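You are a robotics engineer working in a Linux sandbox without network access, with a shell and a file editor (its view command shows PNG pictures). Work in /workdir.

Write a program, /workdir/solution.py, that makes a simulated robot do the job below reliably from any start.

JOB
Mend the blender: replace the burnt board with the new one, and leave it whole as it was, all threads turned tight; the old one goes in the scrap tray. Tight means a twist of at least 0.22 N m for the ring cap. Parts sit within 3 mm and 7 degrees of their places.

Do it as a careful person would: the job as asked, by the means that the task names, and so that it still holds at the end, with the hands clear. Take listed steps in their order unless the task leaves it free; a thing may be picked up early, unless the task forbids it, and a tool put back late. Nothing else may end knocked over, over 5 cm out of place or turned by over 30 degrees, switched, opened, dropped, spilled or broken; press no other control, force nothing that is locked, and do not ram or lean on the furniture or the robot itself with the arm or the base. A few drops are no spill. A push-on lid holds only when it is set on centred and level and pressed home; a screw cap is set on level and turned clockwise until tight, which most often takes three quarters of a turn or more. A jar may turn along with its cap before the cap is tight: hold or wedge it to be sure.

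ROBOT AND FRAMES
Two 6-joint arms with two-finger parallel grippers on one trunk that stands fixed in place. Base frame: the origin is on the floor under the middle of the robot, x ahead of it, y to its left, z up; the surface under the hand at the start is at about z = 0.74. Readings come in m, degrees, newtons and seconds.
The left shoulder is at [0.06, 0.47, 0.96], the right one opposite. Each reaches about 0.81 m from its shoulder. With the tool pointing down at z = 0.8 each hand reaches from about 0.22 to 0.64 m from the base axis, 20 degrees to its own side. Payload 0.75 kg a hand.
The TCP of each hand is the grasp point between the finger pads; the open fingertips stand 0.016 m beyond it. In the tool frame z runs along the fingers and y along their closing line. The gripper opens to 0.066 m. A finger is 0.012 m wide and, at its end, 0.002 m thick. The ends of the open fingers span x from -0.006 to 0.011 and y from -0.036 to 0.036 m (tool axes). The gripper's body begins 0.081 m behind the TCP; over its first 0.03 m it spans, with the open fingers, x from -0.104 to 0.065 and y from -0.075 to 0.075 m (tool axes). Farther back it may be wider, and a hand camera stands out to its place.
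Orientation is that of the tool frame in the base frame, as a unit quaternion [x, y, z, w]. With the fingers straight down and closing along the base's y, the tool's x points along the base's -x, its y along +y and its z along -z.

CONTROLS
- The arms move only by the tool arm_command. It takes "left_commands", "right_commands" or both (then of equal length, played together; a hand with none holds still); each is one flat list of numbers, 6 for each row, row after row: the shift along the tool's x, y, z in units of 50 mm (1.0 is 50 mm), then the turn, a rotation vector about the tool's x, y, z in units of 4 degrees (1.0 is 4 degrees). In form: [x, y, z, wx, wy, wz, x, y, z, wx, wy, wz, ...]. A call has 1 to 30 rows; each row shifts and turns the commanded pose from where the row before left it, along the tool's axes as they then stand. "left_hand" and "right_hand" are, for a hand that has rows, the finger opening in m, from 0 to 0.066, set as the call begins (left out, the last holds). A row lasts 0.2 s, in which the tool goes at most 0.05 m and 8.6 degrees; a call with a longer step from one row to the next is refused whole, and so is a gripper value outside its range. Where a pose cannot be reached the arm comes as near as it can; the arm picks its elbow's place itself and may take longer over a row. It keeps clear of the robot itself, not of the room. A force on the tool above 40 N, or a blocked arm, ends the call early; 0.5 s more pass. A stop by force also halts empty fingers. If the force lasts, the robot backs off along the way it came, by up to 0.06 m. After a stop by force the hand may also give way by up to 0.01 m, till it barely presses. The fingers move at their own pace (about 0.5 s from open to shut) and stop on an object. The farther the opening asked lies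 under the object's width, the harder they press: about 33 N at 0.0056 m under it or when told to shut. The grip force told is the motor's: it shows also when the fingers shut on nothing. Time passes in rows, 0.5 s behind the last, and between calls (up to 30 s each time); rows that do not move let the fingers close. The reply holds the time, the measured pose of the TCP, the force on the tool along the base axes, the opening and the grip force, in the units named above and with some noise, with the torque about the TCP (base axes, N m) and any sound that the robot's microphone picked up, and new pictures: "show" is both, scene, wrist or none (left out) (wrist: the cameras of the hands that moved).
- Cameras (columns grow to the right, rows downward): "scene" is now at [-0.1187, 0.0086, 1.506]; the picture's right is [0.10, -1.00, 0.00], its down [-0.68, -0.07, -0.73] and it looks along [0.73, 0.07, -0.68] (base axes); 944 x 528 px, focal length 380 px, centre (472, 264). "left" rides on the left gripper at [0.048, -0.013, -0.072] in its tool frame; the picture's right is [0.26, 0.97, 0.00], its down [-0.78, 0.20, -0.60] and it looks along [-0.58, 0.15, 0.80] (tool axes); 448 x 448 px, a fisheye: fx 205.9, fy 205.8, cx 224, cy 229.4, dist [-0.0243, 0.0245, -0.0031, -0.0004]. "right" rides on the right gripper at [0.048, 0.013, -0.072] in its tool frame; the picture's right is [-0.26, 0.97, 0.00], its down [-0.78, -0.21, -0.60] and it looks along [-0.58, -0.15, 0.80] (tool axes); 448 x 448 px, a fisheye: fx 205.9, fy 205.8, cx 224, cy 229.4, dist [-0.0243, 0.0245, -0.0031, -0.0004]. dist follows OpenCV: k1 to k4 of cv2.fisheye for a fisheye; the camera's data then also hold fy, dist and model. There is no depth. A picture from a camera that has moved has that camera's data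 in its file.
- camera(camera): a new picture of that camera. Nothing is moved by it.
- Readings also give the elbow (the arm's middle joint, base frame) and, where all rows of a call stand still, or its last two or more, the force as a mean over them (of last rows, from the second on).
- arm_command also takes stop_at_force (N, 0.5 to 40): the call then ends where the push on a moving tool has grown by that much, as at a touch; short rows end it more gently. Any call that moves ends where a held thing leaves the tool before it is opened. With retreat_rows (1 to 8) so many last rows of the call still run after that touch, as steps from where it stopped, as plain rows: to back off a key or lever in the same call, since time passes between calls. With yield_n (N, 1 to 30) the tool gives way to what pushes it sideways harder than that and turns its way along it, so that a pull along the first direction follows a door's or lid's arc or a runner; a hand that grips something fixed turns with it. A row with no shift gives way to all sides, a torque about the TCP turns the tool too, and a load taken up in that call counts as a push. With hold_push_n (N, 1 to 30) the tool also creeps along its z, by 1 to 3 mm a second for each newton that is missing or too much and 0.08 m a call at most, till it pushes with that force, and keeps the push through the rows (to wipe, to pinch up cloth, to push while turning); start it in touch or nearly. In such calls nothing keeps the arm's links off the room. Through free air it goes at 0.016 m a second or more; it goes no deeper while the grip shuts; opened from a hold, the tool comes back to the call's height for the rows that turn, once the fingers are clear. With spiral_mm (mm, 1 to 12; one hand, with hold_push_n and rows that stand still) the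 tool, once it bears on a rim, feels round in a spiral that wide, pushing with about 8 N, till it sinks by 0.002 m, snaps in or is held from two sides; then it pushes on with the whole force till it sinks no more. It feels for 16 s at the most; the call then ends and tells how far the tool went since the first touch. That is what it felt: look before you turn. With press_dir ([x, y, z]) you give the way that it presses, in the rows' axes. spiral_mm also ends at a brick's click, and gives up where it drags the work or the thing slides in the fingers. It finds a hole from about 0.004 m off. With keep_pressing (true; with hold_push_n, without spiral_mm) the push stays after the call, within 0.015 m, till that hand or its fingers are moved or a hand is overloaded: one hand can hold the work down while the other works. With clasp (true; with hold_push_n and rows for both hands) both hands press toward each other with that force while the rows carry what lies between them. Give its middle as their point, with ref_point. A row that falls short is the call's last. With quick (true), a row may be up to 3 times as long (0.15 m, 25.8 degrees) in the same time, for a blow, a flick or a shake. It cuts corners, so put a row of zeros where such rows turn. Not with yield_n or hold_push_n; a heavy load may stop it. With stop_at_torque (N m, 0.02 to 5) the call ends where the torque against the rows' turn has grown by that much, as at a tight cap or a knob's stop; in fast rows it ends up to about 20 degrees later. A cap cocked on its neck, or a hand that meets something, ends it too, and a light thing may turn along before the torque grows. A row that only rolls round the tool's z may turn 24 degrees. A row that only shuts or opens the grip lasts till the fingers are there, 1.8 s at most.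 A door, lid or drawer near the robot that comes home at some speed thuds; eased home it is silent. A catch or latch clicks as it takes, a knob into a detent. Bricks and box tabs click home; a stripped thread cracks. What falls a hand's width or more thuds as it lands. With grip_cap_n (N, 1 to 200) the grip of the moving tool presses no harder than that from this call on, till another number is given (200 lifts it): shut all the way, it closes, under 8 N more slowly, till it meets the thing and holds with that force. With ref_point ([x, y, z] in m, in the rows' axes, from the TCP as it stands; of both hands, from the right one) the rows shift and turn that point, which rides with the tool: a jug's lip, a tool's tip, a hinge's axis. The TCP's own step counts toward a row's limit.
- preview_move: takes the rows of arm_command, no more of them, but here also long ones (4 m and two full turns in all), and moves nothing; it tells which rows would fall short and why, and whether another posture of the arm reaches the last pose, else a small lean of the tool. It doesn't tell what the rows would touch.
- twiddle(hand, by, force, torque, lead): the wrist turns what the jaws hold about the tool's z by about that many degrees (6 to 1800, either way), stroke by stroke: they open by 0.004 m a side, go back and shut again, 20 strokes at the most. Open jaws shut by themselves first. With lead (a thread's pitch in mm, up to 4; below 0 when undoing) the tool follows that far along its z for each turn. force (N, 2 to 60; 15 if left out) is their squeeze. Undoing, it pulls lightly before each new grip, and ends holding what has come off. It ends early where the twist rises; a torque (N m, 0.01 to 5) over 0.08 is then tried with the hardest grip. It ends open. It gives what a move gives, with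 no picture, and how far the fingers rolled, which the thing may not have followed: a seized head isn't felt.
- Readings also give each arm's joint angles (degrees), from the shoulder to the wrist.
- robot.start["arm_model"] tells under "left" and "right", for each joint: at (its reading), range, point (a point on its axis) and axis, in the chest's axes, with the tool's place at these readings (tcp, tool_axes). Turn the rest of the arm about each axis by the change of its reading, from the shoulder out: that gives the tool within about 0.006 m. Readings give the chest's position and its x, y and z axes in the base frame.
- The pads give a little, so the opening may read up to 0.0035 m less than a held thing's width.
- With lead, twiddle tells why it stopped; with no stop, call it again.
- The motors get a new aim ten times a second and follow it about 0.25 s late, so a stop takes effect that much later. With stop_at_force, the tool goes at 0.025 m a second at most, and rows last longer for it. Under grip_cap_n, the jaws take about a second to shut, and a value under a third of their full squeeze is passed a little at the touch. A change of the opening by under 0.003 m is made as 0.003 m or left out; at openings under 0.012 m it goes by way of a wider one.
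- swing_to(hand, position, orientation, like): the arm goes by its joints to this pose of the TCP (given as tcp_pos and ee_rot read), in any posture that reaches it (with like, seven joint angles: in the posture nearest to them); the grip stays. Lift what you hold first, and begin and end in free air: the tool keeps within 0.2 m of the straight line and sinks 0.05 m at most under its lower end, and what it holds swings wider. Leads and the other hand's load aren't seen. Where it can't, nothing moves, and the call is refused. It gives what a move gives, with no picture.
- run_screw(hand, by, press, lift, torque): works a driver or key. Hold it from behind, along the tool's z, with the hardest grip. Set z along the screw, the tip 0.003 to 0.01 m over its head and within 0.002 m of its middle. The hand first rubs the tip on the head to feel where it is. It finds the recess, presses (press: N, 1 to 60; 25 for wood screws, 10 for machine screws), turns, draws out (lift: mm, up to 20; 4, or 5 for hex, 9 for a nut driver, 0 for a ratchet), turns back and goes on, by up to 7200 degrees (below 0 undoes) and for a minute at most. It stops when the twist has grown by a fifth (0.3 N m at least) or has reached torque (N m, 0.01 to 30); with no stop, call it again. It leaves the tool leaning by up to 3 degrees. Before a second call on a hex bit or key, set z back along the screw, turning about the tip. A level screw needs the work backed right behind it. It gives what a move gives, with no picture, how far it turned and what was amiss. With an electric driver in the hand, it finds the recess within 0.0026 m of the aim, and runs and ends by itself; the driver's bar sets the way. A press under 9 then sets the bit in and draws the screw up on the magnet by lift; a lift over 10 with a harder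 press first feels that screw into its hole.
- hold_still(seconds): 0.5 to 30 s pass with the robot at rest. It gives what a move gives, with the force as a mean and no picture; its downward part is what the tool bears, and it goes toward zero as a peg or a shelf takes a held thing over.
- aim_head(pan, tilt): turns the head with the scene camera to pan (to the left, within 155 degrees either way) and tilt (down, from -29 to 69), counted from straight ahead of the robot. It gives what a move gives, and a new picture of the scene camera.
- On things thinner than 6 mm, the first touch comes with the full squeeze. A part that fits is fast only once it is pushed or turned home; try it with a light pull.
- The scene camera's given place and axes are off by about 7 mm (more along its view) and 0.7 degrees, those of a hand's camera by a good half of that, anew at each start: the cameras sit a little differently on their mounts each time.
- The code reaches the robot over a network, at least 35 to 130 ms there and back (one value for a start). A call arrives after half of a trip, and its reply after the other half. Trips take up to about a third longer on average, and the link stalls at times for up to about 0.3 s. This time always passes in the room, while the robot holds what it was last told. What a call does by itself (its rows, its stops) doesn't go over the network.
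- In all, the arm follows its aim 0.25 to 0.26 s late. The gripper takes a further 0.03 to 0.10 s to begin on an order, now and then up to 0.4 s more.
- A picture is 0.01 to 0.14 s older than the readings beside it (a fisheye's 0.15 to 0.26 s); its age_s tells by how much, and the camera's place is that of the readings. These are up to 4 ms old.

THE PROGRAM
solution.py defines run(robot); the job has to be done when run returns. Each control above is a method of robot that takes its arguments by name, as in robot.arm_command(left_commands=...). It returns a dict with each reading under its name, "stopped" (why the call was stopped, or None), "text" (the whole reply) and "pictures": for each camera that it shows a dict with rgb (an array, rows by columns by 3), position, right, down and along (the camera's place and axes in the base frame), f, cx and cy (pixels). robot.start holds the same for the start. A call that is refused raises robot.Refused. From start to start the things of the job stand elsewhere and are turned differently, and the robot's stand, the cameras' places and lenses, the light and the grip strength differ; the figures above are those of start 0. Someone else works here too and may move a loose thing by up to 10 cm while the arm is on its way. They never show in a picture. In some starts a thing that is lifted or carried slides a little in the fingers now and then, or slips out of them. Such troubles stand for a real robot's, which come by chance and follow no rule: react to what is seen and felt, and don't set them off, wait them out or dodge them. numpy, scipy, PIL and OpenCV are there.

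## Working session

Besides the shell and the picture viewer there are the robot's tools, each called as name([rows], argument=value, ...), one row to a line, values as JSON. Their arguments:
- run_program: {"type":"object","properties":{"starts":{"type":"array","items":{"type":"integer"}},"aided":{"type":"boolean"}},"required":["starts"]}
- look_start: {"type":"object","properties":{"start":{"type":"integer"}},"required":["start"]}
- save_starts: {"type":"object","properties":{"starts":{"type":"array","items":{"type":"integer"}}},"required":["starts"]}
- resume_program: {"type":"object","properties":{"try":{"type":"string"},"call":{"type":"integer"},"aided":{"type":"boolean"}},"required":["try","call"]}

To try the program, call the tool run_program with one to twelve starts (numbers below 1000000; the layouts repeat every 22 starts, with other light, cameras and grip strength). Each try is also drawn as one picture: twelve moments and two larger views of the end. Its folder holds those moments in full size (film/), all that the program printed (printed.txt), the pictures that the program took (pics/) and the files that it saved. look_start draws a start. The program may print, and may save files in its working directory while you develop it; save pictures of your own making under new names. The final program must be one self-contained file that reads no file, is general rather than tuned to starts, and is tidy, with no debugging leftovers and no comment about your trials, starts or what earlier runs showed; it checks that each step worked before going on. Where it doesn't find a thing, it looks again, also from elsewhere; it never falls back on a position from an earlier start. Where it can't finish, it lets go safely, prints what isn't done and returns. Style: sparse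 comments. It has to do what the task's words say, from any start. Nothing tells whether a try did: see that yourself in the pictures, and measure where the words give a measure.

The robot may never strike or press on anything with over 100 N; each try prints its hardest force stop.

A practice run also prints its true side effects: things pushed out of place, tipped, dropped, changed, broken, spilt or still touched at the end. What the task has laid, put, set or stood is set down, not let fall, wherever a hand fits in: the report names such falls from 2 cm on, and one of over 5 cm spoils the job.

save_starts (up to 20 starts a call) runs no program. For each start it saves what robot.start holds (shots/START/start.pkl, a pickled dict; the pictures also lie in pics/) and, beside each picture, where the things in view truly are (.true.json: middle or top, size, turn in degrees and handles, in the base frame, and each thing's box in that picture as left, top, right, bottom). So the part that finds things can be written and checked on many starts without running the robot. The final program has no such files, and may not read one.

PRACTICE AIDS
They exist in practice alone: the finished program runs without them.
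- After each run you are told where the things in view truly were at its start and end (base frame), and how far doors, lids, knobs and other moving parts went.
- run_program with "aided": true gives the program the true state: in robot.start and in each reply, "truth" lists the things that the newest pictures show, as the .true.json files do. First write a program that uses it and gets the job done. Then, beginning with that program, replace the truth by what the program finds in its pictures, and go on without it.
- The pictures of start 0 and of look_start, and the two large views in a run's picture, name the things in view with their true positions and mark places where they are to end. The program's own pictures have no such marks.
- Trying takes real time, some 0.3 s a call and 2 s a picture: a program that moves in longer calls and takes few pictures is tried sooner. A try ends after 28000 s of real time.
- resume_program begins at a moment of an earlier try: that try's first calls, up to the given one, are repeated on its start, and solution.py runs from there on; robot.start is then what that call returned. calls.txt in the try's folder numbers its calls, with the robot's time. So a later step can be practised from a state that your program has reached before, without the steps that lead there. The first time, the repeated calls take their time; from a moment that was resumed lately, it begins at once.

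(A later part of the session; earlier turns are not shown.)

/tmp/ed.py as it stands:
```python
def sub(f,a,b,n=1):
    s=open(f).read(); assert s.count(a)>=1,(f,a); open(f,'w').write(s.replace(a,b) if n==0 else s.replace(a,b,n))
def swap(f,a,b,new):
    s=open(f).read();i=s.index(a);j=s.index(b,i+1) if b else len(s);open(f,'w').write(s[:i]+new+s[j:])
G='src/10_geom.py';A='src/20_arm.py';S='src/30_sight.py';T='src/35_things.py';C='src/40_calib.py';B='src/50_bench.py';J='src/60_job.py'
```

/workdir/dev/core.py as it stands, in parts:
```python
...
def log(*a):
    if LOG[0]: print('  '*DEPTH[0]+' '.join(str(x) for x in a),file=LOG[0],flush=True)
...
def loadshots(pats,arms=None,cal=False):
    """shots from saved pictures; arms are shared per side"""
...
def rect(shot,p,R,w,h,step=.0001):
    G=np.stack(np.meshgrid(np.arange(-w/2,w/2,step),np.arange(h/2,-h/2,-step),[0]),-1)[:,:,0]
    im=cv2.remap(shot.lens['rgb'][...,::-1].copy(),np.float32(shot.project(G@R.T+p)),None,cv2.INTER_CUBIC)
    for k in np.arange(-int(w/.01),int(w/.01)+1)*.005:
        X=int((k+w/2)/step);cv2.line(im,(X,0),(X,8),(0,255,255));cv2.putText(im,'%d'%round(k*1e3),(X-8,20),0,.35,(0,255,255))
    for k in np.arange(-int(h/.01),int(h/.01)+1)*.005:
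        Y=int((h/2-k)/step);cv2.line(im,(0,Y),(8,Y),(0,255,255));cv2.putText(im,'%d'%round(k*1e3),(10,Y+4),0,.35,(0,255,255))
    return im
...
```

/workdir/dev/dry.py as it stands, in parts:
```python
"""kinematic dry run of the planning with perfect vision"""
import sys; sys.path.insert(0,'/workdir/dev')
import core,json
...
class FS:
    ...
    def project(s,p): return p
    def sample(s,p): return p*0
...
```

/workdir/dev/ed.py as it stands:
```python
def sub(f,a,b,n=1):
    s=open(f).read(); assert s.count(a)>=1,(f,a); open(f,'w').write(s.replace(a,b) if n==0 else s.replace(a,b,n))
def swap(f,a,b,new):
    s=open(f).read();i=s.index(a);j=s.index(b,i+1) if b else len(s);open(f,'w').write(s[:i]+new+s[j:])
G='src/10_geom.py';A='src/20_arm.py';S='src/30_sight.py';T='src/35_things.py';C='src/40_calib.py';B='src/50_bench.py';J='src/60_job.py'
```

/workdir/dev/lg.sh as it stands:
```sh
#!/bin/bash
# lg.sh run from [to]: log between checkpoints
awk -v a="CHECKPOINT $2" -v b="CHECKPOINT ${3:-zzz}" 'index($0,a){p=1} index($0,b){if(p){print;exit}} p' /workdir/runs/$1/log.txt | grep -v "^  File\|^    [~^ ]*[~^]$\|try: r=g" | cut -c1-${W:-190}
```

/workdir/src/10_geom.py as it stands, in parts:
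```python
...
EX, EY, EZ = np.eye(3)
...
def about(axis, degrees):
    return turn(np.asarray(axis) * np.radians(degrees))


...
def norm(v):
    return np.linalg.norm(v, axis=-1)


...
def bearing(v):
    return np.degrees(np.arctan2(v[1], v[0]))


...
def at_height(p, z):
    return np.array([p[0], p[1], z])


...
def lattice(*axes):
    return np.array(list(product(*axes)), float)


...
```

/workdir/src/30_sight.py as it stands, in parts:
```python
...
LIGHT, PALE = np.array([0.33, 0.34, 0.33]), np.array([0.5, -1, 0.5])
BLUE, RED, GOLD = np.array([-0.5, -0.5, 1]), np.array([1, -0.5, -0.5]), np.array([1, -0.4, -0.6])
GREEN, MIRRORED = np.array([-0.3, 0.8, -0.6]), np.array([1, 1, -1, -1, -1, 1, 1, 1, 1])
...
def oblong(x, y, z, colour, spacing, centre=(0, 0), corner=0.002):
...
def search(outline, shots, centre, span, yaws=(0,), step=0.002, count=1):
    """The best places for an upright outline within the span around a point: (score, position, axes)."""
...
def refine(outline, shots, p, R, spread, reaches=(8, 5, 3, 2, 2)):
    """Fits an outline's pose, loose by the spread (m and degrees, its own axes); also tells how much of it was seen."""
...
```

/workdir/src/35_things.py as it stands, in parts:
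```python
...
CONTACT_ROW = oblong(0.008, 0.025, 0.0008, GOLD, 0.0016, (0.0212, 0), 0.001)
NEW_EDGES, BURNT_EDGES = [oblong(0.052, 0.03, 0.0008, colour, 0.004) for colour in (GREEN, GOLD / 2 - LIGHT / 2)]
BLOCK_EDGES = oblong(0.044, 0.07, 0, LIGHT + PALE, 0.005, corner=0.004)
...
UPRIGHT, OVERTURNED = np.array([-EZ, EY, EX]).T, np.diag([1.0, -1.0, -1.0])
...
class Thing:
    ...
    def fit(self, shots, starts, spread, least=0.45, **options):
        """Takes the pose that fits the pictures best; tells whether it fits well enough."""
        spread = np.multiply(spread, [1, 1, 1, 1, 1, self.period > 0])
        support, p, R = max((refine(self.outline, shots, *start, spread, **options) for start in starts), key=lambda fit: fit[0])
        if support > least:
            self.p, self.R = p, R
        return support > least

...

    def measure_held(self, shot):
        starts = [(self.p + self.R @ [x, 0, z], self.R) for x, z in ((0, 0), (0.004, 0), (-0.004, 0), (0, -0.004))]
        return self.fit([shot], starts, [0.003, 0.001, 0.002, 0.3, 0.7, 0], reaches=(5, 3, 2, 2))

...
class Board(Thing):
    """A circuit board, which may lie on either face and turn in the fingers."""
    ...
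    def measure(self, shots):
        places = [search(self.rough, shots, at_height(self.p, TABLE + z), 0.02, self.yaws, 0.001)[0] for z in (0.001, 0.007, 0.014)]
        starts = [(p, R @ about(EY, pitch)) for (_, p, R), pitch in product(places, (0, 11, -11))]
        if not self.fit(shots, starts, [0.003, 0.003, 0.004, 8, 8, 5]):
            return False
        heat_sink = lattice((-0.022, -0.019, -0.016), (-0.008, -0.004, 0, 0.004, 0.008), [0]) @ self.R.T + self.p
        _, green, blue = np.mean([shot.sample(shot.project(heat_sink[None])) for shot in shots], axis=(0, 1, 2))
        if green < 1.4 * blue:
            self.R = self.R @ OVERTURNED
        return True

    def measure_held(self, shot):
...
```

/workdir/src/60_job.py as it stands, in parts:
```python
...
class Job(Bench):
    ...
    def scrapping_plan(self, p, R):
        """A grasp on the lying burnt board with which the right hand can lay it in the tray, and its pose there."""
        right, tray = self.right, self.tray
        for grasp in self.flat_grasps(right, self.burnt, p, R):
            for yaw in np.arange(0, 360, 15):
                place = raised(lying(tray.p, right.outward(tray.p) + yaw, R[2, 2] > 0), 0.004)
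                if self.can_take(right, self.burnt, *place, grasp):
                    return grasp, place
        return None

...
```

View /tmp/a.png

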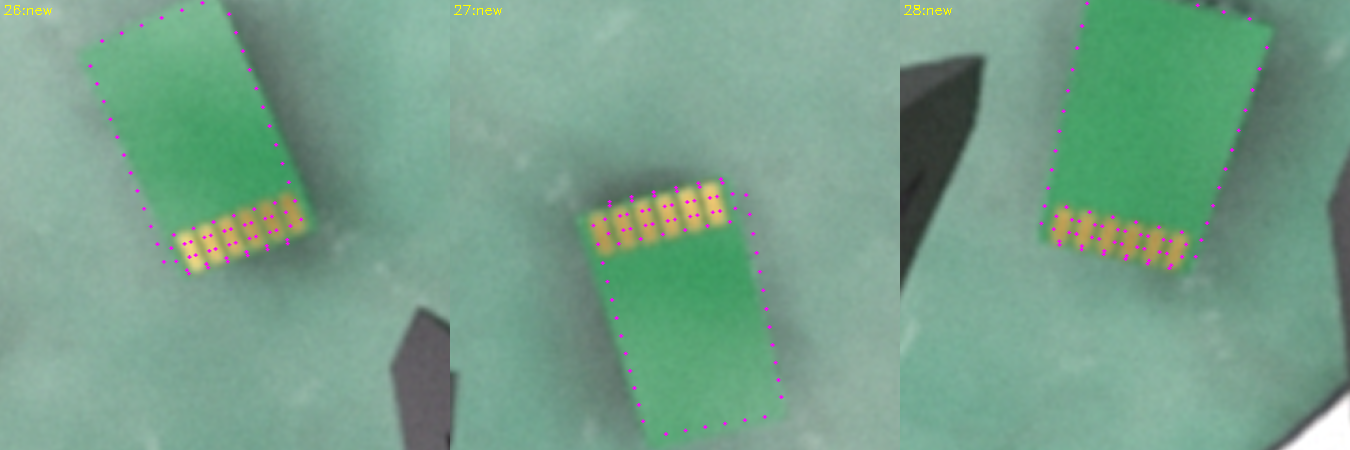

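```bash
cd /workdir; cp -r src dev/src_old8; bash dev/lg.sh 055_start2 stand_board | head -90
```

```text
== CHECKPOINT stand_board call 111 t 238.7 real 110 cpu 15
find board block
  inspect board block (534.0 372.0 757.0)[yaw 6.0 z [ 0.  0. 90.]] TRUE [0.53, 0.37, 0.748] yaw -90.0 tilt 0 z [0.74, 0.757]
    travel -> l (525.5 391.8 823.8) err (-0.3 2.0 7.6) q [ 4. 28. 97. 17. 47. 70.]
    grip -> l (0.066,) 0.0659 0.0N
    pic 24
    travel -> l (533.4 367.0 827.0) err (1.1 2.2 8.5) q [ 12.  34.  84.   0.  62. -81.]
    pic 25
    search [('0.73', '(533.0 372.0 757.0)', 0)]
    refine 0.99 moved (0.2 0.6 1.8) [-0.1 -0.1  0.3]
  inspect -> True board block (533.2 372.6 758.8)[yaw 0.3 z [ 0.1 -0.1 89.9]] TRUE [0.53, 0.37, 0.748] yaw -90.0 tilt 0 z [0.74, 0.757]
find -> <core.Arm object at 0x7fd8acd99010> board block (533.2 372.6 758.8)[yaw 0.3 z [ 0.1 -0.1 89.9]] TRUE [0.53, 0.37, 0.748] yaw -90.0 tilt 0 z [0.74, 0.757]
find new board
  inspect new board (630.0 346.0 745.0)[yaw 108.0 z [ 0.  0. 90.]] TRUE [0.625, 0.343, 0.744] yaw 22.0 tilt 86 z [0.737, 0.751]
    travel -> l (621.7 365.9 811.8) err (0.8 0.5 10.8) q [ 6. 46. 65. 14. 60. 76.]
    grip -> l (0.066,) 0.0659 0.0N
    pic 26
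    travel -> l (629.4 341.0 815.0) err (2.9 1.5 11.6) q [ 13.  58.  41.   1.  82. -82.]
    pic 27
    search [('0.55', '(630.0 345.0 741.0)', 114)]
    search [('0.60', '(629.0 346.0 747.0)', 114)]
    search [('0.56', '(629.0 346.0 754.0)', 114)]
    refine 0.98 moved (-1.0 0.2 6.6) [-0.7  3.1 -2.2]
    refine 0.97 moved (-1.0 0.2 6.6) [-0.3 -7.3 -2.2]
    refine 0.97 moved (-1.0 0.2 6.6) [-0.8 13.8 -2.1]
    refine 0.98 moved (-0.0 -0.8 0.7) [-0.6  3.2 -2.2]
    refine 0.98 moved (-0.0 -0.8 0.7) [-0.4 -7.3 -2.3]
    refine 0.97 moved (-0.0 -0.8 0.7) [-0.8 13.8 -2.1]
    refine 0.97 moved (-0.0 -0.8 -6.1) [-0.5  3.3 -2.2]
    refine 0.98 moved (-0.0 -0.8 -6.1) [-0.4 -7.3 -2.2]
    refine 0.97 moved (-0.0 -0.8 -6.2) [-0.8 13.9 -2.1]
  inspect -> True new board (629.0 345.2 747.6)[yaw 111.8 z [ -3.1   0.7 -86.8]] TRUE [0.625, 0.343, 0.744] yaw 22.0 tilt 86 z [0.737, 0.751]
find -> <core.Arm object at 0x7fd8acd99010> new board (629.0 345.2 747.6)[yaw 111.8 z [ -3.1   0.7 -86.8]] TRUE [0.625, 0.343, 0.744] yaw 22.0 tilt 86 z [0.737, 0.751]
take new board (629.0 345.2 747.6)[yaw 111.8 z [ -3.1   0.7 -86.8]] TRUE [0.625, 0.343, 0.744] yaw 22.0 tilt 86 z [0.737, 0.751]
  travel -> l (633.1 334.4 804.8) err (1.5 -0.4 9.3) q [ 13.  58.  43.   3.  77. 127.]
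  grip -> l (0.048,) 0.0481 0.2N
  line -> l (633.1 334.4 796.8) err (0.1 -0.3 0.5) F [-5.1, 0.9, 2.4] Tz -0.03
  pic 28
  glance new board (629.0 345.2 747.6)[yaw 111.8 z [ -3.1   0.7 -86.8]] TRUE [0.625, 0.343, 0.744] yaw 22.0 tilt 86 z [0.737, 0.751]
    refine 0.99 moved (-0.0 0.1 0.5) [0.  0.1 0.1]
  glance -> None new board (629.0 345.3 748.1)[yaw 111.7 z [ -3.    0.7 -86.9]] TRUE [0.625, 0.343, 0.744] yaw 22.0 tilt 86 z [0.737, 0.751]
  line -> l (632.4 334.6 783.3) err (-0.9 0.5 -1.2) F [14.4, -3.6, 0.0] Tz 0.00
  lower (633.0 334.5 765.3)
    line -> l (633.0 334.5 779.2) err (-1.2 0.1 -0.6) F [-20.8, 4.8, 1.6] Tz -0.03
    line -> l (633.0 334.5 775.6) err (0.4 -0.5 -0.2) F [-13.2, 3.4, 3.0] Tz -0.03
    line -> l (633.1 334.5 772.3) err (-0.2 -0.2 -0.6) F [-9.5, 1.9, 1.9] Tz 0.03
    line -> l (633.1 334.5 768.7) err (-0.1 -0.2 -1.3) F [-13.2, 2.2, 3.3] Tz -0.01
    line -> l (633.1 334.5 765.3) err (1.5 -0.5 2.0) F [-4.8, 1.0, 2.5] Tz 0.01
    line -> l (633.1 334.5 765.3) err (1.3 0.1 1.6) F [-5.1, 0.5, 2.3] Tz 0.05
    line -> l (633.1 334.5 765.3) err (0.5 -0.1 1.1) F [4.4, -1.1, 3.2] Tz -0.01
    line -> l (633.1 334.5 765.3) err (-0.2 -0.2 -0.7) F [-16.9, 4.2, 3.0] Tz -0.01
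  lower -> (-0.7)
  grip -> l (0,) 0.0289 32.7N
take -> None new board (629.0 345.3 748.1)[yaw 111.7 z [ -3.    0.7 -86.9]] TRUE [0.625, 0.342, 0.745] yaw 21.0 tilt 86 z [0.738, 0.751]
line -> l (632.8 334.3 795.4) err (0.0 -0.2 -0.3) F [-1.8, 0.2, -5.1] Tz 0.02
put new board grasp (-16.0 -0.4 -5.1)
  travel -> l (372.4 472.2 802.4) err (7.0 0.7 9.3) q [ -1.  13. 128.   1.  40. -98.]
  check_hold new board grasp (-16.0 -0.4 -5.1)
    pic 29
    refine 1.00 moved (0.1 0.4 1.0) [1.  0.4 0.4]
    refine 0.32 moved (0.5 2.5 3.9) [ 2.7 -3.2 -1.7]
    refine 1.00 moved (0.4 1.1 -1.7) [ 0.8 -9.7  0.5]
  check_hold ->  new board (377.9 461.1 796.2)[yaw -100.4 z [  0.1  -2.3 -87.6]] TRUE [0.375, 0.459, 0.792] yaw 170.0 tilt 89 z [0.786, 0.798] grasp (-15.6 0.1 -4.2)
  line -> l (372.2 471.7 768.5) err (1.2 0.8 1.6) F [2.4, 0.5, 4.7] Tz 0.02
  lower (372.2 471.7 756.5)
    line -> l (372.2 471.7 767.0) err (1.4 0.1 1.5) F [2.9, 0.3, 4.2] Tz 0.02
    line -> l (372.1 471.7 764.0) err (0.5 -0.1 1.0) F [-0.5, 0.0, 8.5] Tz -0.03
    line -> l (372.1 471.7 761.0) err (0.9 -0.1 3.7) F [-3.6, 1.0, 17.1] Tz -0.04
  lower -> (8.3)
Traceback (most recent call last):
core.Trouble: the new board does not get down

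line -> l (373.1 471.6 802.4) err (-0.3 -0.8 -2.1) F [-2.4, 0.0, -6.8] Tz 0.01
line -> l (372.4 472.2 802.4) err (0.4 -0.2 -0.4) F [8.5, 0.8, -4.5] Tz -0.05
grip -> r (0.066,) 0.0659 0.1N
line -> r (334.1 -540.5 1080.8) err (0.0 0.0 0.0) F [2.0, -0.5, 0.1] Tz 0.00
line -> r (330.5 -542.5 1080.0) err (0.2 1.1 -0.8) F [8.2, -1.6, 4.0] Tz -0.03
put new board grasp (-15.6 0.1 -4.2)
  travel -> l (372.2 471.7 801.5) err (0.9 0.2 2.5) q [ -0.  14. 128.   0.  40. -96.]
  check_hold new board grasp (-15.6 0.1 -4.2)
    pic 30
    refine 1.00 moved (0.0 0.1 0.2) [ 0. -0. -0.]
    refine 0.34 moved (0.6 2.4 3.1) [ 1.7 -3.5 -2. ]
    refine 1.00 moved (0.1 0.6 -2.6) [  0.  -10.    0.1]
  check_hold ->  new board (371.2 460.2 788.5)[yaw -99.7 z [  0.   -0.7 -89.3]] TRUE [0.369, 0.458, 0.784] yaw 170.0 tilt 89 z [0.778, 0.789] grasp (-15.4 0.0 -4.0)
```

```bash
cd /workdir; cat > dev/t_face.py <<'E'
import sys;sys.path.insert(0,'/workdir/dev')
from core import *
ims=[]
for f in sorted(glob.glob('/workdir/runs/05[45]_*/p*_inspect-new.pkl')+glob.glob('/workdir/runs/05[45]_*/p*_inspect-burnt.pkl')):
    s=loadshots(f,cal=True)[0];new='new.pkl' in f
    b=Board('new board' if new else 'burnt board',NEW_EDGES if new else BURNT_EDGES)
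    b.p,b.R,_=s.things[b.name]
    t=[t for t in s.truth or [] if t['name']==b.name]
    if not t or norm((np.array(t[0]['centre'])-b.p)[:2])>.025: continue
    _,p,R=search(b.rough,[s],at_height(b.p,t[0]['centre'][2]),.02,b.yaws,.001)[0]
    im=rect(s,p,R,.07,.045,.0004)
    cv2.putText(im,f.split('/')[-2][4:]+' '+f.split('/')[-1][:4],(10,105),0,.4,(0,255,255));ims.append(im)
print(len(ims));ims=ims[:64]
while len(ims)%8: ims.append(ims[0]*0)
cv2.imwrite('/tmp/a.png',np.vstack([np.hstack(ims[i:i+8]) for i in range(0,len(ims),8)]))
E
python dev/t_face.py
```

```text
130
```

View /tmp/a.png

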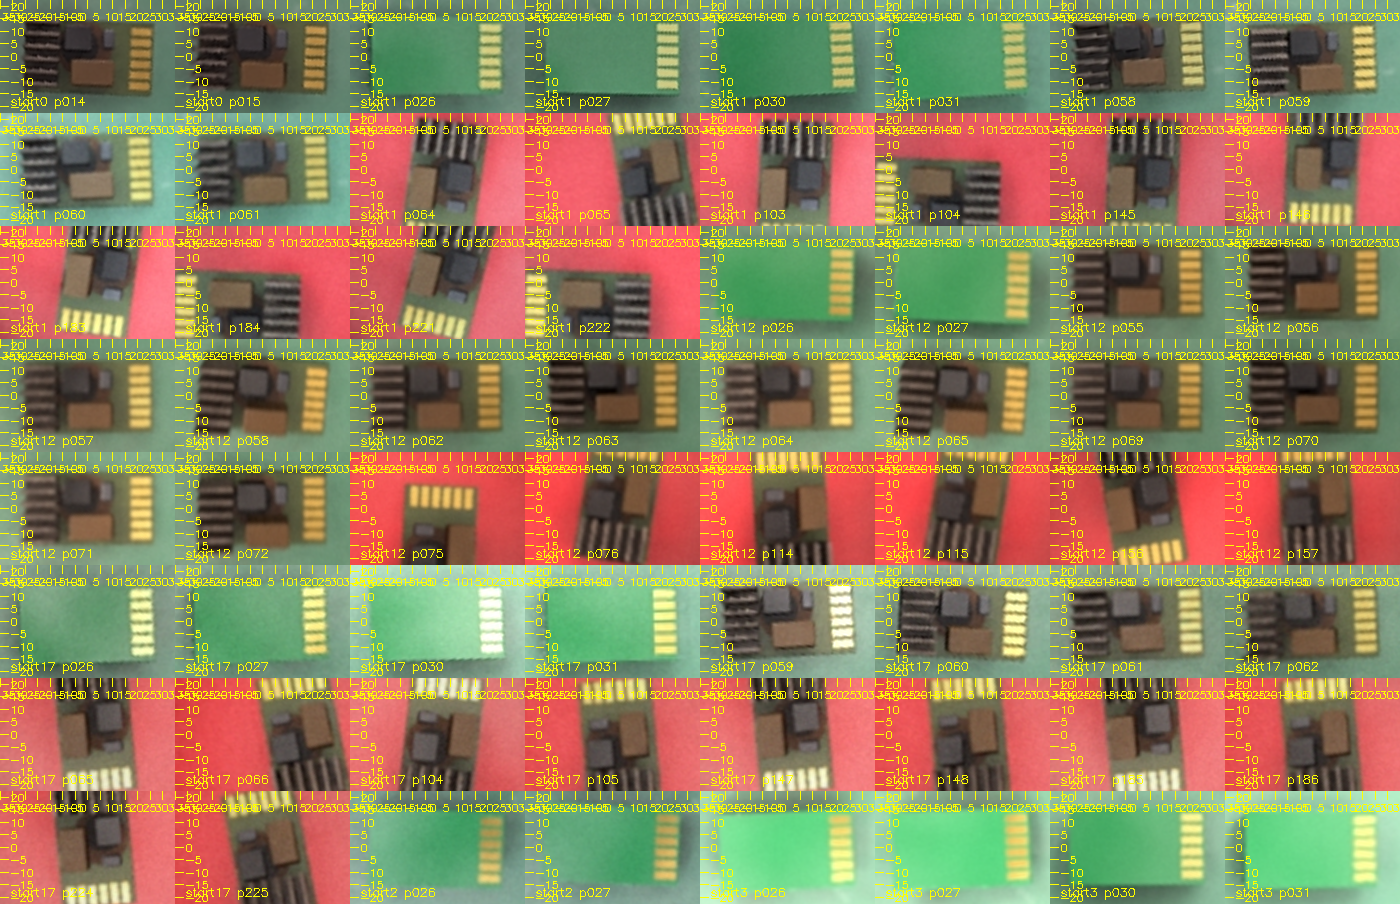

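```bash
cd /workdir; cat > dev/t_face2.py <<'E'
import sys;sys.path.insert(0,'/workdir/dev')
from core import *
import core
cols={'old':GOLD/2-LIGHT/2,'dark':-LIGHT,'mix':np.array([-.15,-.35,-.5])}
fs=sorted(glob.glob('/workdir/runs/05[45]_*/p*_inspect-new.pkl')+glob.glob('/workdir/runs/05[45]_*/p*_inspect-burnt.pkl'))
seen={}
for f,g in zip(fs,fs[1:]):
    if int(f.split('/')[-1][1:4])+1!=int(g.split('/')[-1][1:4]) or f.split('/')[-2]!=g.split('/')[-2] or seen.get(f): continue
    seen[g]=1
    shots=loadshots([f,g],cal=True)
    shots=[loadshots(x,cal=True)[0] for x in (f,g)]
    s=shots[0];new='new.pkl' in f
    name='new board' if new else 'burnt board'
    t=[t for t in s.truth or [] if t['name']==name]
    near=t and norm((np.array(t[0]['centre'])-s.things[name][0])[:2])<.025
    if int(f.split('/')[-1][1:4])>110: continue
    out=[]
    for k,c in ({'new':GREEN} if new else cols).items():
        b=Board(name,oblong(0.052,0.03,0.0008,c,0.004));b.p,b.R,_=s.things[name]
        places=[search(b.rough,shots,at_height(b.p,TABLE+z),.02,b.yaws,.001)[0] for z in(.001,.007,.014)]
        sup,p,R=max((refine(b.outline,shots,p,R@about(EY,pi),np.array([.003,.003,.004,8,8,5])) for (_,p,R),pi in product(places,(0,11,-11))),key=lambda x:x[0])
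        grid=lattice(np.arange(-.022,.0121,.002),np.arange(-.011,.0111,.002),[0]).reshape(18,12,3)@R.T+p
        L=[sh.sample(sh.project(grid))@LIGHT for sh in shots]
        tex=np.mean([abs(np.diff(np.log(l+5),axis=1)).mean() for l in L])
        out.append('%s %.2f/%.2f z%.0f y%.0f tx %.3f'%(k,max(x[0] for x in places),sup,p[2]*1e3,bearing(R[:,0]),tex))
    print(f.split('/')[-2][4:],f.split('/')[-1][:4],f.split('_')[-2][0],'T' if near else '-',t and near and (t[0]['yaw'],t[0]['tilt']),' | '.join(out))
E
python dev/t_face2.py
```

```text
start0 p014 r T (10.0, 90) old 0.61/0.97 z741 y-80 tx 0.249 | dark 0.58/0.96 z741 y-80 tx 0.251 | mix 0.61/0.96 z741 y-80 tx 0.251
start1 p026 l T (-156.0, 86) new 0.57/0.99 z747 y-66 tx 0.011
start1 p030 l T (171.0, 86) new 0.58/1.00 z749 y-99 tx 0.011
start1 p058 l T (-10.0, 90) old 0.60/0.99 z741 y-100 tx 0.284 | dark 0.52/0.96 z741 y-100 tx 0.283 | mix 0.56/0.97 z741 y-100 tx 0.284
start1 p060 r T (-10.0, 90) old 0.62/0.90 z741 y-100 tx 0.207 | dark 0.57/0.84 z740 y-100 tx 0.190 | mix 0.59/0.90 z742 y-100 tx 0.206
start1 p064 r T (124.0, 90) old 0.24/0.24 z742 y124 tx 0.055 | dark 0.35/0.51 z741 y-147 tx 0.241 | mix 0.32/0.50 z741 y-147 tx 0.240
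start1 p066 r - False old 0.36/0.30 z765 y91 tx 0.080 | dark 0.32/0.24 z755 y98 tx 0.078 | mix 0.35/0.26 z759 y94 tx 0.077
start1 p068 r - False old 0.30/0.30 z745 y179 tx 0.044 | dark 0.22/0.28 z743 y180 tx 0.053 | mix 0.24/0.26 z742 y162 tx 0.079
start1 p093 r - False old 0.31/0.32 z746 y-0 tx 0.066 | dark 0.26/0.20 z740 y1 tx 0.064 | mix 0.29/0.26 z743 y0 tx 0.063
start1 p095 r - False old 0.34/0.28 z762 y-179 tx 0.077 | dark 0.23/0.19 z739 y-152 tx 0.078 | mix 0.27/0.22 z741 y-150 tx 0.082
start1 p097 r - False old 0.31/0.27 z744 y-91 tx 0.089 | dark 0.37/0.28 z755 y1 tx 0.046 | mix 0.37/0.27 z747 y0 tx 0.042
start1 p099 r - False old 0.33/0.17 z740 y-0 tx 0.016 | dark 0.27/0.15 z751 y-2 tx 0.031 | mix 0.30/0.15 z752 y-0 tx 0.014
start1 p103 r T (124.0, 90) old 0.23/0.24 z740 y125 tx 0.058 | dark 0.36/0.51 z742 y-147 tx 0.244 | mix 0.33/0.50 z742 y-147 tx 0.245
start1 p105 r - False old 0.38/0.32 z764 y93 tx 0.105 | dark 0.32/0.28 z753 y97 tx 0.077 | mix 0.36/0.29 z757 y99 tx 0.077
start1 p107 r - False old 0.30/0.29 z743 y-179 tx 0.045 | dark 0.21/0.29 z751 y178 tx 0.045 | mix 0.26/0.24 z742 y-180 tx 0.044
start12 p026 l T (113.0, 86) new 0.60/0.96 z749 y-158 tx 0.012
start12 p055 l T (-89.0, 90) old 0.64/0.96 z741 y-179 tx 0.218 | dark 0.57/0.91 z741 y-179 tx 0.219 | mix 0.61/0.95 z741 y-179 tx 0.219
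start12 p057 r T (-89.0, 90) old 0.61/0.85 z741 y-179 tx 0.199 | dark 0.53/0.83 z741 y-179 tx 0.194 | mix 0.58/0.84 z741 y-179 tx 0.195
start12 p062 l T (-89.0, 90) old 0.63/0.95 z741 y-180 tx 0.251 | dark 0.56/0.91 z741 y-179 tx 0.253 | mix 0.61/0.92 z741 y-179 tx 0.253
start12 p064 r T (-89.0, 90) old 0.62/0.85 z741 y-179 tx 0.205 | dark 0.53/0.85 z741 y-179 tx 0.205 | mix 0.58/0.85 z741 y-179 tx 0.204
start12 p069 l T (-90.0, 90) old 0.63/0.99 z742 y180 tx 0.231 | dark 0.57/0.95 z741 y180 tx 0.236 | mix 0.60/0.95 z741 y180 tx 0.235
start12 p071 r T (-90.0, 90) old 0.62/0.89 z741 y180 tx 0.206 | dark 0.52/0.84 z741 y180 tx 0.206 | mix 0.58/0.83 z741 y180 tx 0.206
start12 p075 r T (-165.0, 90) old 0.19/0.16 z750 y14 tx 0.070 | dark 0.33/0.45 z745 y-75 tx 0.229 | mix 0.29/0.44 z745 y-76 tx 0.228
start12 p077 r - False old 0.23/0.19 z733 y-96 tx 0.094 | dark 0.21/0.15 z749 y93 tx 0.010 | mix 0.22/0.15 z746 y93 tx 0.010
start12 p079 r - False old 0.30/0.28 z753 y-0 tx 0.069 | dark 0.25/0.21 z748 y4 tx 0.071 | mix 0.28/0.22 z748 y1 tx 0.068
start12 p104 r - False old 0.35/0.33 z758 y-0 tx 0.067 | dark 0.31/0.22 z740 y-7 tx 0.074 | mix 0.36/0.25 z752 y0 tx 0.065
start12 p106 r - False old 0.32/0.35 z753 y-179 tx 0.050 | dark 0.24/0.24 z747 y-175 tx 0.054 | mix 0.27/0.26 z749 y-177 tx 0.051
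start12 p108 r - False old 0.30/0.24 z754 y-0 tx 0.012 | dark 0.22/0.20 z741 y61 tx 0.088 | mix 0.24/0.22 z740 y65 tx 0.095
start12 p110 r - False old 0.23/0.30 z750 y-90 tx 0.050 | dark 0.23/0.22 z742 y-89 tx 0.053 | mix 0.23/0.23 z740 y-90 tx 0.048
start17 p026 l T (169.0, 86) new 0.56/1.00 z749 y-100 tx 0.018
start17 p030 l T (169.0, 86) new 0.54/0.82 z745 y-101 tx 0.017
start17 p059 l T (8.0, 90) old 0.48/0.67 z742 y-82 tx 0.232 | dark 0.43/0.64 z742 y-82 tx 0.236 | mix 0.45/0.63 z742 y-82 tx 0.236
start17 p061 r T (8.0, 90) old 0.58/0.81 z742 y-82 tx 0.186 | dark 0.53/0.77 z742 y-82 tx 0.186 | mix 0.57/0.77 z742 y-82 tx 0.185
start17 p065 r T (131.0, 90) old 0.20/0.23 z745 y131 tx 0.073 | dark 0.32/0.52 z745 y-139 tx 0.239 | mix 0.30/0.49 z744 y-139 tx 0.239
start17 p067 r - False old 0.35/0.28 z747 y-179 tx 0.057 | dark 0.23/0.23 z741 y-177 tx 0.060 | mix 0.26/0.23 z744 y179 tx 0.052
start17 p069 r - False old 0.31/0.28 z755 y-179 tx 0.057 | dark 0.23/0.23 z749 y-179 tx 0.134 | mix 0.24/0.24 z757 y-177 tx 0.135
start17 p094 r - False old 0.30/0.27 z745 y-1 tx 0.059 | dark 0.25/0.25 z740 y-2 tx 0.077 | mix 0.29/0.28 z751 y-2 tx 0.070
start17 p096 r - False old 0.32/0.30 z747 y180 tx 0.128 | dark 0.26/0.29 z744 y-180 tx 0.097 | mix 0.28/0.27 z753 y-175 tx 0.135
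start17 p098 r - False old 0.28/0.28 z746 y180 tx 0.042 | dark 0.23/0.24 z755 y176 tx 0.100 | mix 0.24/0.28 z756 y-179 tx 0.094
start17 p100 r - False old 0.23/0.16 z745 y132 tx 0.018 | dark 0.21/0.25 z747 y65 tx 0.113 | mix 0.23/0.26 z742 y69 tx 0.121
start17 p104 r T (131.0, 90) old 0.23/0.23 z746 y-48 tx 0.073 | dark 0.34/0.47 z745 y-139 tx 0.221 | mix 0.32/0.47 z744 y-139 tx 0.221
start17 p106 r - False old 0.32/0.30 z735 y-179 tx 0.051 | dark 0.22/0.26 z755 y79 tx 0.018 | mix 0.23/0.28 z759 y178 tx 0.087
start17 p108 r - False old 0.27/0.21 z743 y-177 tx 0.015 | dark 0.21/0.22 z745 y-39 tx 0.108 | mix 0.20/0.22 z745 y-39 tx 0.110
start2 p026 l T (22.0, 86) new 0.60/0.98 z748 y112 tx 0.013
start3 p026 l T (8.0, 86) new 0.63/0.96 z749 y98 tx 0.008
start3 p030 l T (-150.0, 86) new 0.63/0.99 z748 y-59 tx 0.007
start3 p060 l T (9.0, 90) old 0.62/0.78 z742 y-81 tx 0.222 | dark 0.54/0.76 z742 y-81 tx 0.220 | mix 0.59/0.78 z742 y-81 tx 0.221
start3 p062 r T (9.0, 90) old 0.63/0.88 z739 y-82 tx 0.197 | dark 0.58/0.83 z739 y-82 tx 0.195 | mix 0.61/0.85 z739 y-82 tx 0.195
start3 p066 r T (-116.0, 90) old 0.18/0.22 z750 y62 tx 0.067 | dark 0.34/0.47 z746 y-27 tx 0.199 | mix 0.30/0.47 z746 y-27 tx 0.200
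start3 p068 r - False old 0.25/0.23 z750 y3 tx 0.069 | dark 0.21/0.20 z753 y1 tx 0.098 | mix 0.25/0.26 z740 y-1 tx 0.078
start3 p070 r - False old 0.36/0.30 z744 y180 tx 0.046 | dark 0.24/0.17 z746 y168 tx 0.069 | mix 0.29/0.26 z752 y179 tx 0.077
start3 p095 r - False old 0.24/0.28 z758 y-1 tx 0.071 | dark 0.23/0.30 z754 y-10 tx 0.084 | mix 0.25/0.31 z757 y-10 tx 0.081
start3 p097 r - False old 0.35/0.26 z755 y179 tx 0.013 | dark 0.30/0.22 z754 y177 tx 0.013 | mix 0.31/0.23 z754 y177 tx 0.013
start3 p099 r - False old 0.36/0.31 z762 y180 tx 0.067 | dark 0.34/0.23 z749 y-180 tx 0.068 | mix 0.36/0.25 z747 y173 tx 0.072
start3 p101 r - False old 0.37/0.31 z758 y-179 tx 0.058 | dark 0.32/0.24 z753 y-176 tx 0.059 | mix 0.36/0.30 z754 y179 tx 0.055
start3 p105 r T (-116.0, 90) old 0.18/0.14 z742 y155 tx 0.146 | dark 0.33/0.49 z746 y-26 tx 0.167 | mix 0.31/0.48 z746 y-26 tx 0.167
start3 p107 r - False old 0.36/0.27 z748 y-178 tx 0.050 | dark 0.25/0.22 z737 y178 tx 0.051 | mix 0.30/0.26 z756 y180 tx 0.074
start3 p109 r - False old 0.27/0.24 z754 y179 tx 0.014 | dark 0.27/0.25 z751 y179 tx 0.011 | mix 0.27/0.24 z751 y179 tx 0.011
start4 p026 l T (-114.0, 101) new 0.57/0.99 z753 y-24 tx 0.022
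start4 p061 l T (10.0, 90) old 0.58/0.94 z742 y-80 tx 0.251 | dark 0.50/0.92 z742 y-80 tx 0.250 | mix 0.54/0.94 z742 y-80 tx 0.249
start4 p063 r T (10.0, 90) old 0.59/0.94 z742 y-79 tx 0.214 | dark 0.52/0.94 z742 y-80 tx 0.217 | mix 0.57/0.95 z742 y-79 tx 0.218
start4 p067 r T (-116.0, 90) old 0.15/0.19 z748 y64 tx 0.097 | dark 0.36/0.86 z745 y155 tx 0.258 | mix 0.33/0.88 z745 y154 tx 0.258
start4 p069 r - False old 0.24/0.15 z760 y-176 tx 0.008 | dark 0.19/0.14 z747 y136 tx 0.015 | mix 0.21/0.15 z750 y135 tx 0.015
start4 p071 r - False old 0.24/0.21 z732 y90 tx 0.091 | dark 0.20/0.16 z743 y-85 tx 0.011 | mix 0.22/0.17 z750 y-86 tx 0.011
start4 p097 r - False old 0.27/0.25 z764 y-173 tx 0.076 | dark 0.22/0.20 z742 y-175 tx 0.056 | mix 0.25/0.30 z746 y-179 tx 0.042
start4 p099 r - False old 0.33/0.25 z752 y-179 tx 0.008 | dark 0.24/0.17 z757 y-179 tx 0.013 | mix 0.26/0.19 z756 y-180 tx 0.013
start4 p101 r - False old 0.37/0.34 z767 y-179 tx 0.063 | dark 0.32/0.19 z742 y-179 tx 0.084 | mix 0.35/0.20 z741 y-179 tx 0.084
start4 p103 r - False old 0.28/0.17 z756 y-178 tx 0.016 | dark 0.18/0.33 z737 y154 tx 0.150 | mix 0.19/0.15 z740 y-177 tx 0.012
start4 p107 r T (-116.0, 90) old 0.15/0.19 z747 y60 tx 0.060 | dark 0.35/0.88 z746 y155 tx 0.267 | mix 0.32/0.88 z746 y155 tx 0.269
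start4 p109 r - False old 0.24/0.22 z754 y-90 tx 0.091 | dark 0.21/0.16 z754 y-177 tx 0.009 | mix 0.22/0.16 z748 y-90 tx 0.114
start7 p026 l T (-180.0, 86) new 0.59/1.00 z750 y-90 tx 0.016
start7 p054 l T (10.0, 90) old 0.61/0.97 z741 y-80 tx 0.336 | dark 0.54/0.91 z741 y-80 tx 0.338 | mix 0.57/0.94 z741 y-81 tx 0.340
start7 p056 r T (10.0, 90) old 0.66/0.92 z741 y-78 tx 0.209 | dark 0.59/0.91 z741 y-78 tx 0.209 | mix 0.64/0.92 z741 y-78 tx 0.212
start7 p060 r T (124.0, 90) old 0.22/0.16 z751 y127 tx 0.098 | dark 0.35/0.83 z746 y36 tx 0.263 | mix 0.30/0.81 z746 y36 tx 0.264
start7 p062 r - False old 0.28/0.23 z747 y-179 tx 0.015 | dark 0.25/0.22 z749 y-176 tx 0.015 | mix 0.27/0.25 z743 y-180 tx 0.014
start7 p064 r - False old 0.29/0.16 z739 y-18 tx 0.092 | dark 0.26/0.25 z743 y-17 tx 0.091 | mix 0.30/0.24 z751 y-18 tx 0.095
start7 p090 r - False old 0.29/0.23 z761 y2 tx 0.062 | dark 0.23/0.22 z741 y-87 tx 0.017 | mix 0.24/0.26 z753 y2 tx 0.065
start7 p092 r - False old 0.32/0.26 z755 y-176 tx 0.047 | dark 0.31/0.28 z745 y-178 tx 0.074 | mix 0.33/0.33 z748 y180 tx 0.060
start7 p094 r - False old 0.31/0.30 z757 y2 tx 0.092 | dark 0.32/0.30 z754 y4 tx 0.059 | mix 0.34/0.34 z757 y2 tx 0.097
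start7 p096 r - False old 0.20/0.26 z753 y-85 tx 0.075 | dark 0.21/0.28 z755 y-79 tx 0.081 | mix 0.22/0.29 z755 y-79 tx 0.081
start7 p100 r T (124.0, 90) old 0.23/0.15 z739 y-45 tx 0.112 | dark 0.39/0.48 z745 y-144 tx 0.207 | mix 0.36/0.47 z746 y-143 tx 0.207
start7 p102 r - False old 0.30/0.19 z747 y-24 tx 0.091 | dark 0.25/0.24 z750 y-16 tx 0.095 | mix 0.29/0.27 z749 y-19 tx 0.094
start7 p104 r - False old 0.38/0.29 z755 y-88 tx 0.056 | dark 0.31/0.30 z748 y-90 tx 0.058 | mix 0.35/0.33 z749 y-91 tx 0.058
start9 p026 l T (-121.0, 86) new 0.58/0.98 z748 y-31 tx 0.016
start9 p030 l T (170.0, 86) new 0.59/0.99 z747 y-100 tx 0.010
start9 p058 l T (-11.0, 90) old 0.56/0.77 z741 y-101 tx 0.311 | dark 0.51/0.75 z741 y-101 tx 0.312 | mix 0.53/0.75 z741 y-101 tx 0.312
start9 p060 r T (-11.0, 90) old 0.57/0.63 z740 y-99 tx 0.239 | dark 0.52/0.65 z740 y-98 tx 0.235 | mix 0.55/0.65 z740 y-99 tx 0.238
start9 p067 l T (-71.0, 90) old 0.60/0.94 z742 y-161 tx 0.303 | dark 0.55/0.94 z742 y-161 tx 0.303 | mix 0.57/0.94 z742 y-161 tx 0.303
start9 p069 r T (-71.0, 90) old 0.52/0.65 z741 y-160 tx 0.164 | dark 0.47/0.62 z741 y-160 tx 0.163 | mix 0.50/0.63 z741 y-160 tx 0.163
start9 p073 r T (119.0, 90) old 0.21/0.23 z742 y120 tx 0.085 | dark 0.33/0.73 z744 y29 tx 0.292 | mix 0.31/0.73 z744 y29 tx 0.293
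start9 p075 r - False old 0.28/0.19 z739 y-166 tx 0.108 | dark 0.21/0.22 z741 y-159 tx 0.096 | mix 0.23/0.23 z756 y-164 tx 0.114
start9 p077 r - False old 0.22/0.15 z762 y-178 tx 0.019 | dark 0.21/0.20 z746 y135 tx 0.025 | mix 0.21/0.20 z744 y132 tx 0.025
start9 p103 r - False old 0.37/0.31 z753 y-179 tx 0.051 | dark 0.31/0.38 z743 y-177 tx 0.076 | mix 0.34/0.35 z741 y-177 tx 0.075
start9 p105 r - False old 0.36/0.28 z758 y0 tx 0.072 | dark 0.30/0.28 z747 y1 tx 0.077 | mix 0.35/0.29 z757 y2 tx 0.070
start9 p107 r - False old 0.34/0.17 z741 y-180 tx 0.016 | dark 0.30/0.25 z740 y177 tx 0.018 | mix 0.31/0.28 z740 y178 tx 0.017
start9 p109 r - False old 0.36/0.32 z750 y-179 tx 0.054 | dark 0.28/0.25 z747 y-179 tx 0.023 | mix 0.29/0.25 z743 y-177 tx 0.021
```

```bash
cd /workdir; python - <<'E'
import sys; sys.path.insert(0,'dev')
from ed import *
sub(T,"for colour in (GREEN, GOLD / 2 - LIGHT / 2)]","for colour in (GREEN, -LIGHT)]")
swap(T,"        starts = [(p, R @ about(EY, pitch)) for (_, p, R), pitch","    def measure_held(self, shot):\n        turned","""        starts = [(p, R @ about(EZ, yaw) @ about(EY, pitch)) for (_, p, R), yaw, pitch in product(places, (0, 180), (0, 11, -11))]
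        if not self.fit(shots, starts, [0.003, 0.003, 0.004, 8, 8, 5]):
            return False
        face = lattice(np.linspace(-0.022, 0.012, 18), np.linspace(-0.011, 0.011, 12), [0]).reshape(18, 12, 3) @ self.R.T + self.p
        if abs(np.diff(np.log([shot.sample(shot.project(face)) @ LIGHT + 5 for shot in shots]))).mean() > 0.07:
            self.R = self.R @ OVERTURNED
        return True

""")
E
W=150 bash dev/lg.sh 055_start12 scrap_burnt | grep -v "refine\|search\|pic \|travel" | head -60
```

```text
== CHECKPOINT scrap_burnt call 432 t 872.7 real 438 cpu 21
find scrap tray
  inspect scrap tray (458.0 -86.0 775.0)[yaw 6.0 z [ 0.  0. 90.]] TRUE [0.46, -0.08, 0.757] yaw -90.0 tilt 0 z [0.74, 0.775]
    grip -> r (0.066,) 0.0659 0.0N
  inspect -> True scrap tray (455.8 -84.3 778.4)[yaw 0.1 z [ 0.3 -0.4 89.6]] TRUE [0.46, -0.08, 0.757] yaw -90.0 tilt 0 z [0.74, 0.775]
find -> <core.Arm object at 0x7fba67af0a50> scrap tray (455.8 -84.3 778.4)[yaw 0.1 z [ 0.3 -0.4 89.6]] TRUE [0.46, -0.08, 0.757] yaw -90.0 tilt 0 z [0
find burnt board
  inspect burnt board (310.0 100.0 740.8)[yaw 180.0 z [  0.   0. -90.]] TRUE [0.317, 0.103, 0.745] yaw -89.0 tilt 90 z [0.74, 0.75]
    grip -> l (0.066,) 0.0659 0.0N
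  inspect -> True burnt board (312.1 99.1 741.1)[yaw -179.3 z [ -1.8  -0.7 -88.1]] TRUE [0.317, 0.103, 0.745] yaw -89.0 tilt 90 z [0.74, 0.75]
find -> <core.Arm object at 0x7fba67b15010> burnt board (312.1 99.1 741.1)[yaw -179.3 z [ -1.8  -0.7 -88.1]] TRUE [0.317, 0.103, 0.745] yaw -89.0 tilt
find burnt board
  inspect burnt board (312.1 99.1 741.1)[yaw -179.3 z [ -1.8  -0.7 -88.1]] TRUE [0.317, 0.103, 0.745] yaw -89.0 tilt 90 z [0.74, 0.75]
    grip -> r (0.066,) 0.0659 0.0N
  inspect -> True burnt board (312.6 98.8 740.9)[yaw -179.1 z [ -0.5   4.6 -85.4]] TRUE [0.317, 0.103, 0.745] yaw -89.0 tilt 90 z [0.74, 0.75]
find -> <core.Arm object at 0x7fba67af0a50> burnt board (312.6 98.8 740.9)[yaw -179.1 z [ -0.5   4.6 -85.4]] TRUE [0.317, 0.103, 0.745] yaw -89.0 tilt
take burnt board (312.6 98.8 740.9)[yaw -179.1 z [ -0.5   4.6 -85.4]] TRUE [0.317, 0.103, 0.745] yaw -89.0 tilt 90 z [0.74, 0.75]
  grip -> r (0.066,) 0.0659 0.0N
  line -> r (312.5 97.8 791.2) err (0.1 -1.1 -2.1) F [-3.3, -7.3, 2.4] Tz 0.09
  glance burnt board (312.6 98.8 740.9)[yaw -179.1 z [ -0.5   4.6 -85.4]] TRUE [0.317, 0.103, 0.745] yaw -89.0 tilt 90 z [0.74, 0.75]
  glance -> None burnt board (312.5 98.9 741.2)[yaw -179.1 z [ -0.5   4.5 -85.4]] TRUE [0.317, 0.103, 0.745] yaw -89.0 tilt 90 z [0.74, 0.75]
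  line -> r (312.4 97.9 777.5) err (1.1 -1.1 -0.8) F [0.2, 0.1, 2.0] Tz 0.05
  lower (312.4 97.9 759.5)
    line -> r (312.4 97.9 773.7) err (1.1 -1.2 -1.1) F [-0.3, -1.9, 2.1] Tz 0.05
    line -> r (312.4 97.9 769.6) err (-0.5 0.3 -1.8) F [3.1, 2.4, 2.8] Tz 0.06
    line -> r (312.4 97.9 764.8) err (-0.5 0.3 0.3) F [0.7, 0.3, 3.6] Tz 0.06
    line -> r (312.4 97.9 761.8) err (-0.3 0.8 0.9) F [2.3, 3.9, 2.3] Tz 0.02
    line -> r (312.4 97.9 759.5) err (0.6 -0.1 -0.1) F [0.6, -0.1, 3.1] Tz 0.05
  lower -> (-0.1)
  grip -> r (0,) 0.0351 24.7N
Traceback (most recent call last):
core.Trouble: the fingers have not got the burnt board

grip -> l (0.066,) 0.0659 0.0N
line -> l (333.6 542.2 1080.0) err (-0.9 0.0 -0.9) F [-1.8, -0.1, -3.9] Tz 0.00
line -> l (330.5 542.5 1080.0) err (0.3 -0.2 0.6) F [7.3, 1.0, 3.2] Tz -0.04
grip -> r (0.0511,) 0.0511 0.0N
line -> r (313.9 98.5 799.2) err (0.2 0.7 1.2) F [-1.2, -2.2, -5.4] Tz 0.00
line -> r (312.5 97.8 799.2) err (-0.3 -1.0 -1.6) F [-6.9, -13.7, 1.5] Tz -0.02
find scrap tray
  inspect scrap tray (455.8 -84.3 778.4)[yaw 0.1 z [ 0.3 -0.4 89.6]] TRUE [0.46, -0.08, 0.757] yaw -90.0 tilt 0 z [0.74, 0.775]
    grip -> r (0.066,) 0.0660 0.0N
  inspect -> True scrap tray (455.6 -84.3 778.2)[yaw 0.1 z [ 0.3 -0.3 89.5]] TRUE [0.46, -0.08, 0.757] yaw -90.0 tilt 0 z [0.74, 0.775]
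find -> <core.Arm object at 0x7fba67af0a50> scrap tray (455.6 -84.3 778.2)[yaw 0.1 z [ 0.3 -0.3 89.5]] TRUE [0.46, -0.08, 0.757] yaw -90.0 tilt 0 z [0
find burnt board
  inspect burnt board (312.5 98.9 741.2)[yaw -179.1 z [ -0.5   4.5 -85.4]] TRUE [0.311, 0.104, 0.745] yaw -89.0 tilt 90 z [0.74, 0.75]
    grip -> l (0.066,) 0.0659 0.1N
  inspect -> True burnt board (305.9 99.5 740.8)[yaw -179.5 z [ -0.1  -1.5 -88.5]] TRUE [0.311, 0.104, 0.745] yaw -89.0 tilt 90 z [0.74, 0.75]
find -> <core.Arm object at 0x7fba67b15010> burnt board (305.9 99.5 740.8)[yaw -179.5 z [ -0.1  -1.5 -88.5]] TRUE [0.311, 0.104, 0.745] yaw -89.0 tilt
find burnt board
  inspect burnt board (305.9 99.5 740.8)[yaw -179.5 z [ -0.1  -1.5 -88.5]] TRUE [0.311, 0.104, 0.745] yaw -89.0 tilt 90 z [0.74, 0.75]
    grip -> r (0.066,) 0.0660 0.0N
  inspect -> True burnt board (306.2 99.4 741.1)[yaw -179.1 z [ -1.8   5.7 -84. ]] TRUE [0.311, 0.104, 0.745] yaw -89.0 tilt 90 z [0.74, 0.75]
find -> <core.Arm object at 0x7fba67af0a50> burnt board (306.2 99.4 741.1)[yaw -179.1 z [ -1.8   5.7 -84. ]] TRUE [0.311, 0.104, 0.745] yaw -89.0 tilt
take burnt board (306.2 99.4 741.1)[yaw -179.1 z [ -1.8   5.7 -84. ]] TRUE [0.311, 0.104, 0.745] yaw -89.0 tilt 90 z [0.74, 0.75]
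  grip -> r (0.066,) 0.0660 0.0N
```

```bash
cd /workdir; W=170 bash dev/lg.sh 055_start9 scrap_burnt | grep -v "search\|pic \|travel" | grep -B32 -A3 -m1 Traceback
```

```text
take burnt board (341.5 -23.4 739.9)[yaw -98.7 z [ -4.9  -1.1 -85. ]] TRUE [0.345, -0.021, 0.745] yaw -11.0 tilt 90 z [0.74, 0.75]
  grip -> r (0.048,) 0.0480 0.0N
  line -> r (343.0 -12.2 789.3) err (0.8 1.7 1.2) F [-1.9, -3.3, 2.8] Tz 0.01
  glance burnt board (341.5 -23.4 739.9)[yaw -98.7 z [ -4.9  -1.1 -85. ]] TRUE [0.345, -0.021, 0.745] yaw -11.0 tilt 90 z [0.74, 0.75]
    refine 0.83 moved (-0.6 -1.8 0.4) [-0.   0.1  0.9]
  glance -> None burnt board (340.9 -25.2 740.2)[yaw -99.6 z [ -4.8  -1.  -85.1]] TRUE [0.345, -0.021, 0.745] yaw -11.0 tilt 90 z [0.74, 0.75]
  line -> r (342.5 -14.3 775.7) err (0.0 0.6 0.1) F [0.7, 2.4, 2.6] Tz 0.05
  lower (342.5 -14.3 757.7)
    line -> r (342.5 -14.3 772.8) err (-0.5 -0.2 -0.1) F [-1.1, 1.4, 3.7] Tz 0.06
    line -> r (342.5 -14.3 769.6) err (-0.2 -0.6 -0.5) F [0.4, 0.2, 3.0] Tz 0.04
    line -> r (342.5 -14.3 766.1) err (-0.7 -1.5 -1.7) F [-3.4, -4.5, 3.4] Tz 0.02
    line -> r (342.5 -14.3 761.3) err (-0.6 -1.5 -1.3) F [-4.0, -4.7, 3.2] Tz 0.02
    line -> r (342.5 -14.3 757.7) err (0.1 -0.6 -0.0) F [3.1, 2.0, 12.3] Tz 0.08
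  lower -> (-0.0)
  grip -> r (0,) 0.0288 25.1N
take -> None burnt board (340.9 -25.2 740.2)[yaw -99.6 z [ -4.8  -1.  -85.1]] TRUE [0.345, -0.02, 0.745] yaw -11.0 tilt 90 z [0.74, 0.751]
line -> r (343.4 -13.7 798.0) err (-0.0 0.1 0.6) F [-0.3, 0.5, -5.3] Tz 0.03
put burnt board grasp (-16.9 -0.8 -5.3)
  check_hold burnt board grasp (-16.9 -0.8 -5.3)
    refine 0.73 moved (-3.6 -2.0 5.6) [-1.9 -8.1  0.6]
    refine 0.23 moved (-0.9 -0.5 0.4) [-2.9 -3.6  0.7]
    refine 0.37 moved (3.4 2.0 -5.1) [6.6 4.7 0.4]
  check_hold ->  burnt board (508.8 -227.7 808.2)[yaw 28.5 z [ -6.8   1.7 -83. ]] TRUE [0.509, -0.228, 0.806] yaw 118.0 tilt 97 z [0.799, 0.814] grasp (-12.7 0.1 2.2)
  glance scrap tray (510.5 -229.1 778.1)[yaw 1.0 z [-0.1 -0.3 89.6]] TRUE [0.51, -0.23, 0.757] yaw -90.0 tilt 0 z [0.74, 0.775]
    refine 1.00 moved (-1.0 0.1 0.3) [ 0.  -0.3  0. ]
  glance -> None scrap tray (509.4 -229.0 778.4)[yaw 1.1 z [ 0.2 -0.3 89.7]] TRUE [0.51, -0.23, 0.757] yaw -90.0 tilt 0 z [0.74, 0.775]
  line -> r (501.4 -234.8 766.4) err (2.2 -0.2 0.4) F [1.9, 1.1, 2.7] Tz 0.04
  lower (501.4 -234.8 754.4)
    line -> r (501.4 -234.8 763.8) err (1.4 0.7 2.1) F [1.8, 0.7, 4.6] Tz 0.05
    line -> r (501.4 -234.8 760.8) err (1.1 0.5 3.8) F [-1.7, -1.0, 6.8] Tz -0.01
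    line -> r (501.4 -234.8 757.8) err (1.7 0.7 5.6) F [-0.7, -0.4, 12.0] Tz -0.06
  lower -> (9.0)
Traceback (most recent call last):
```

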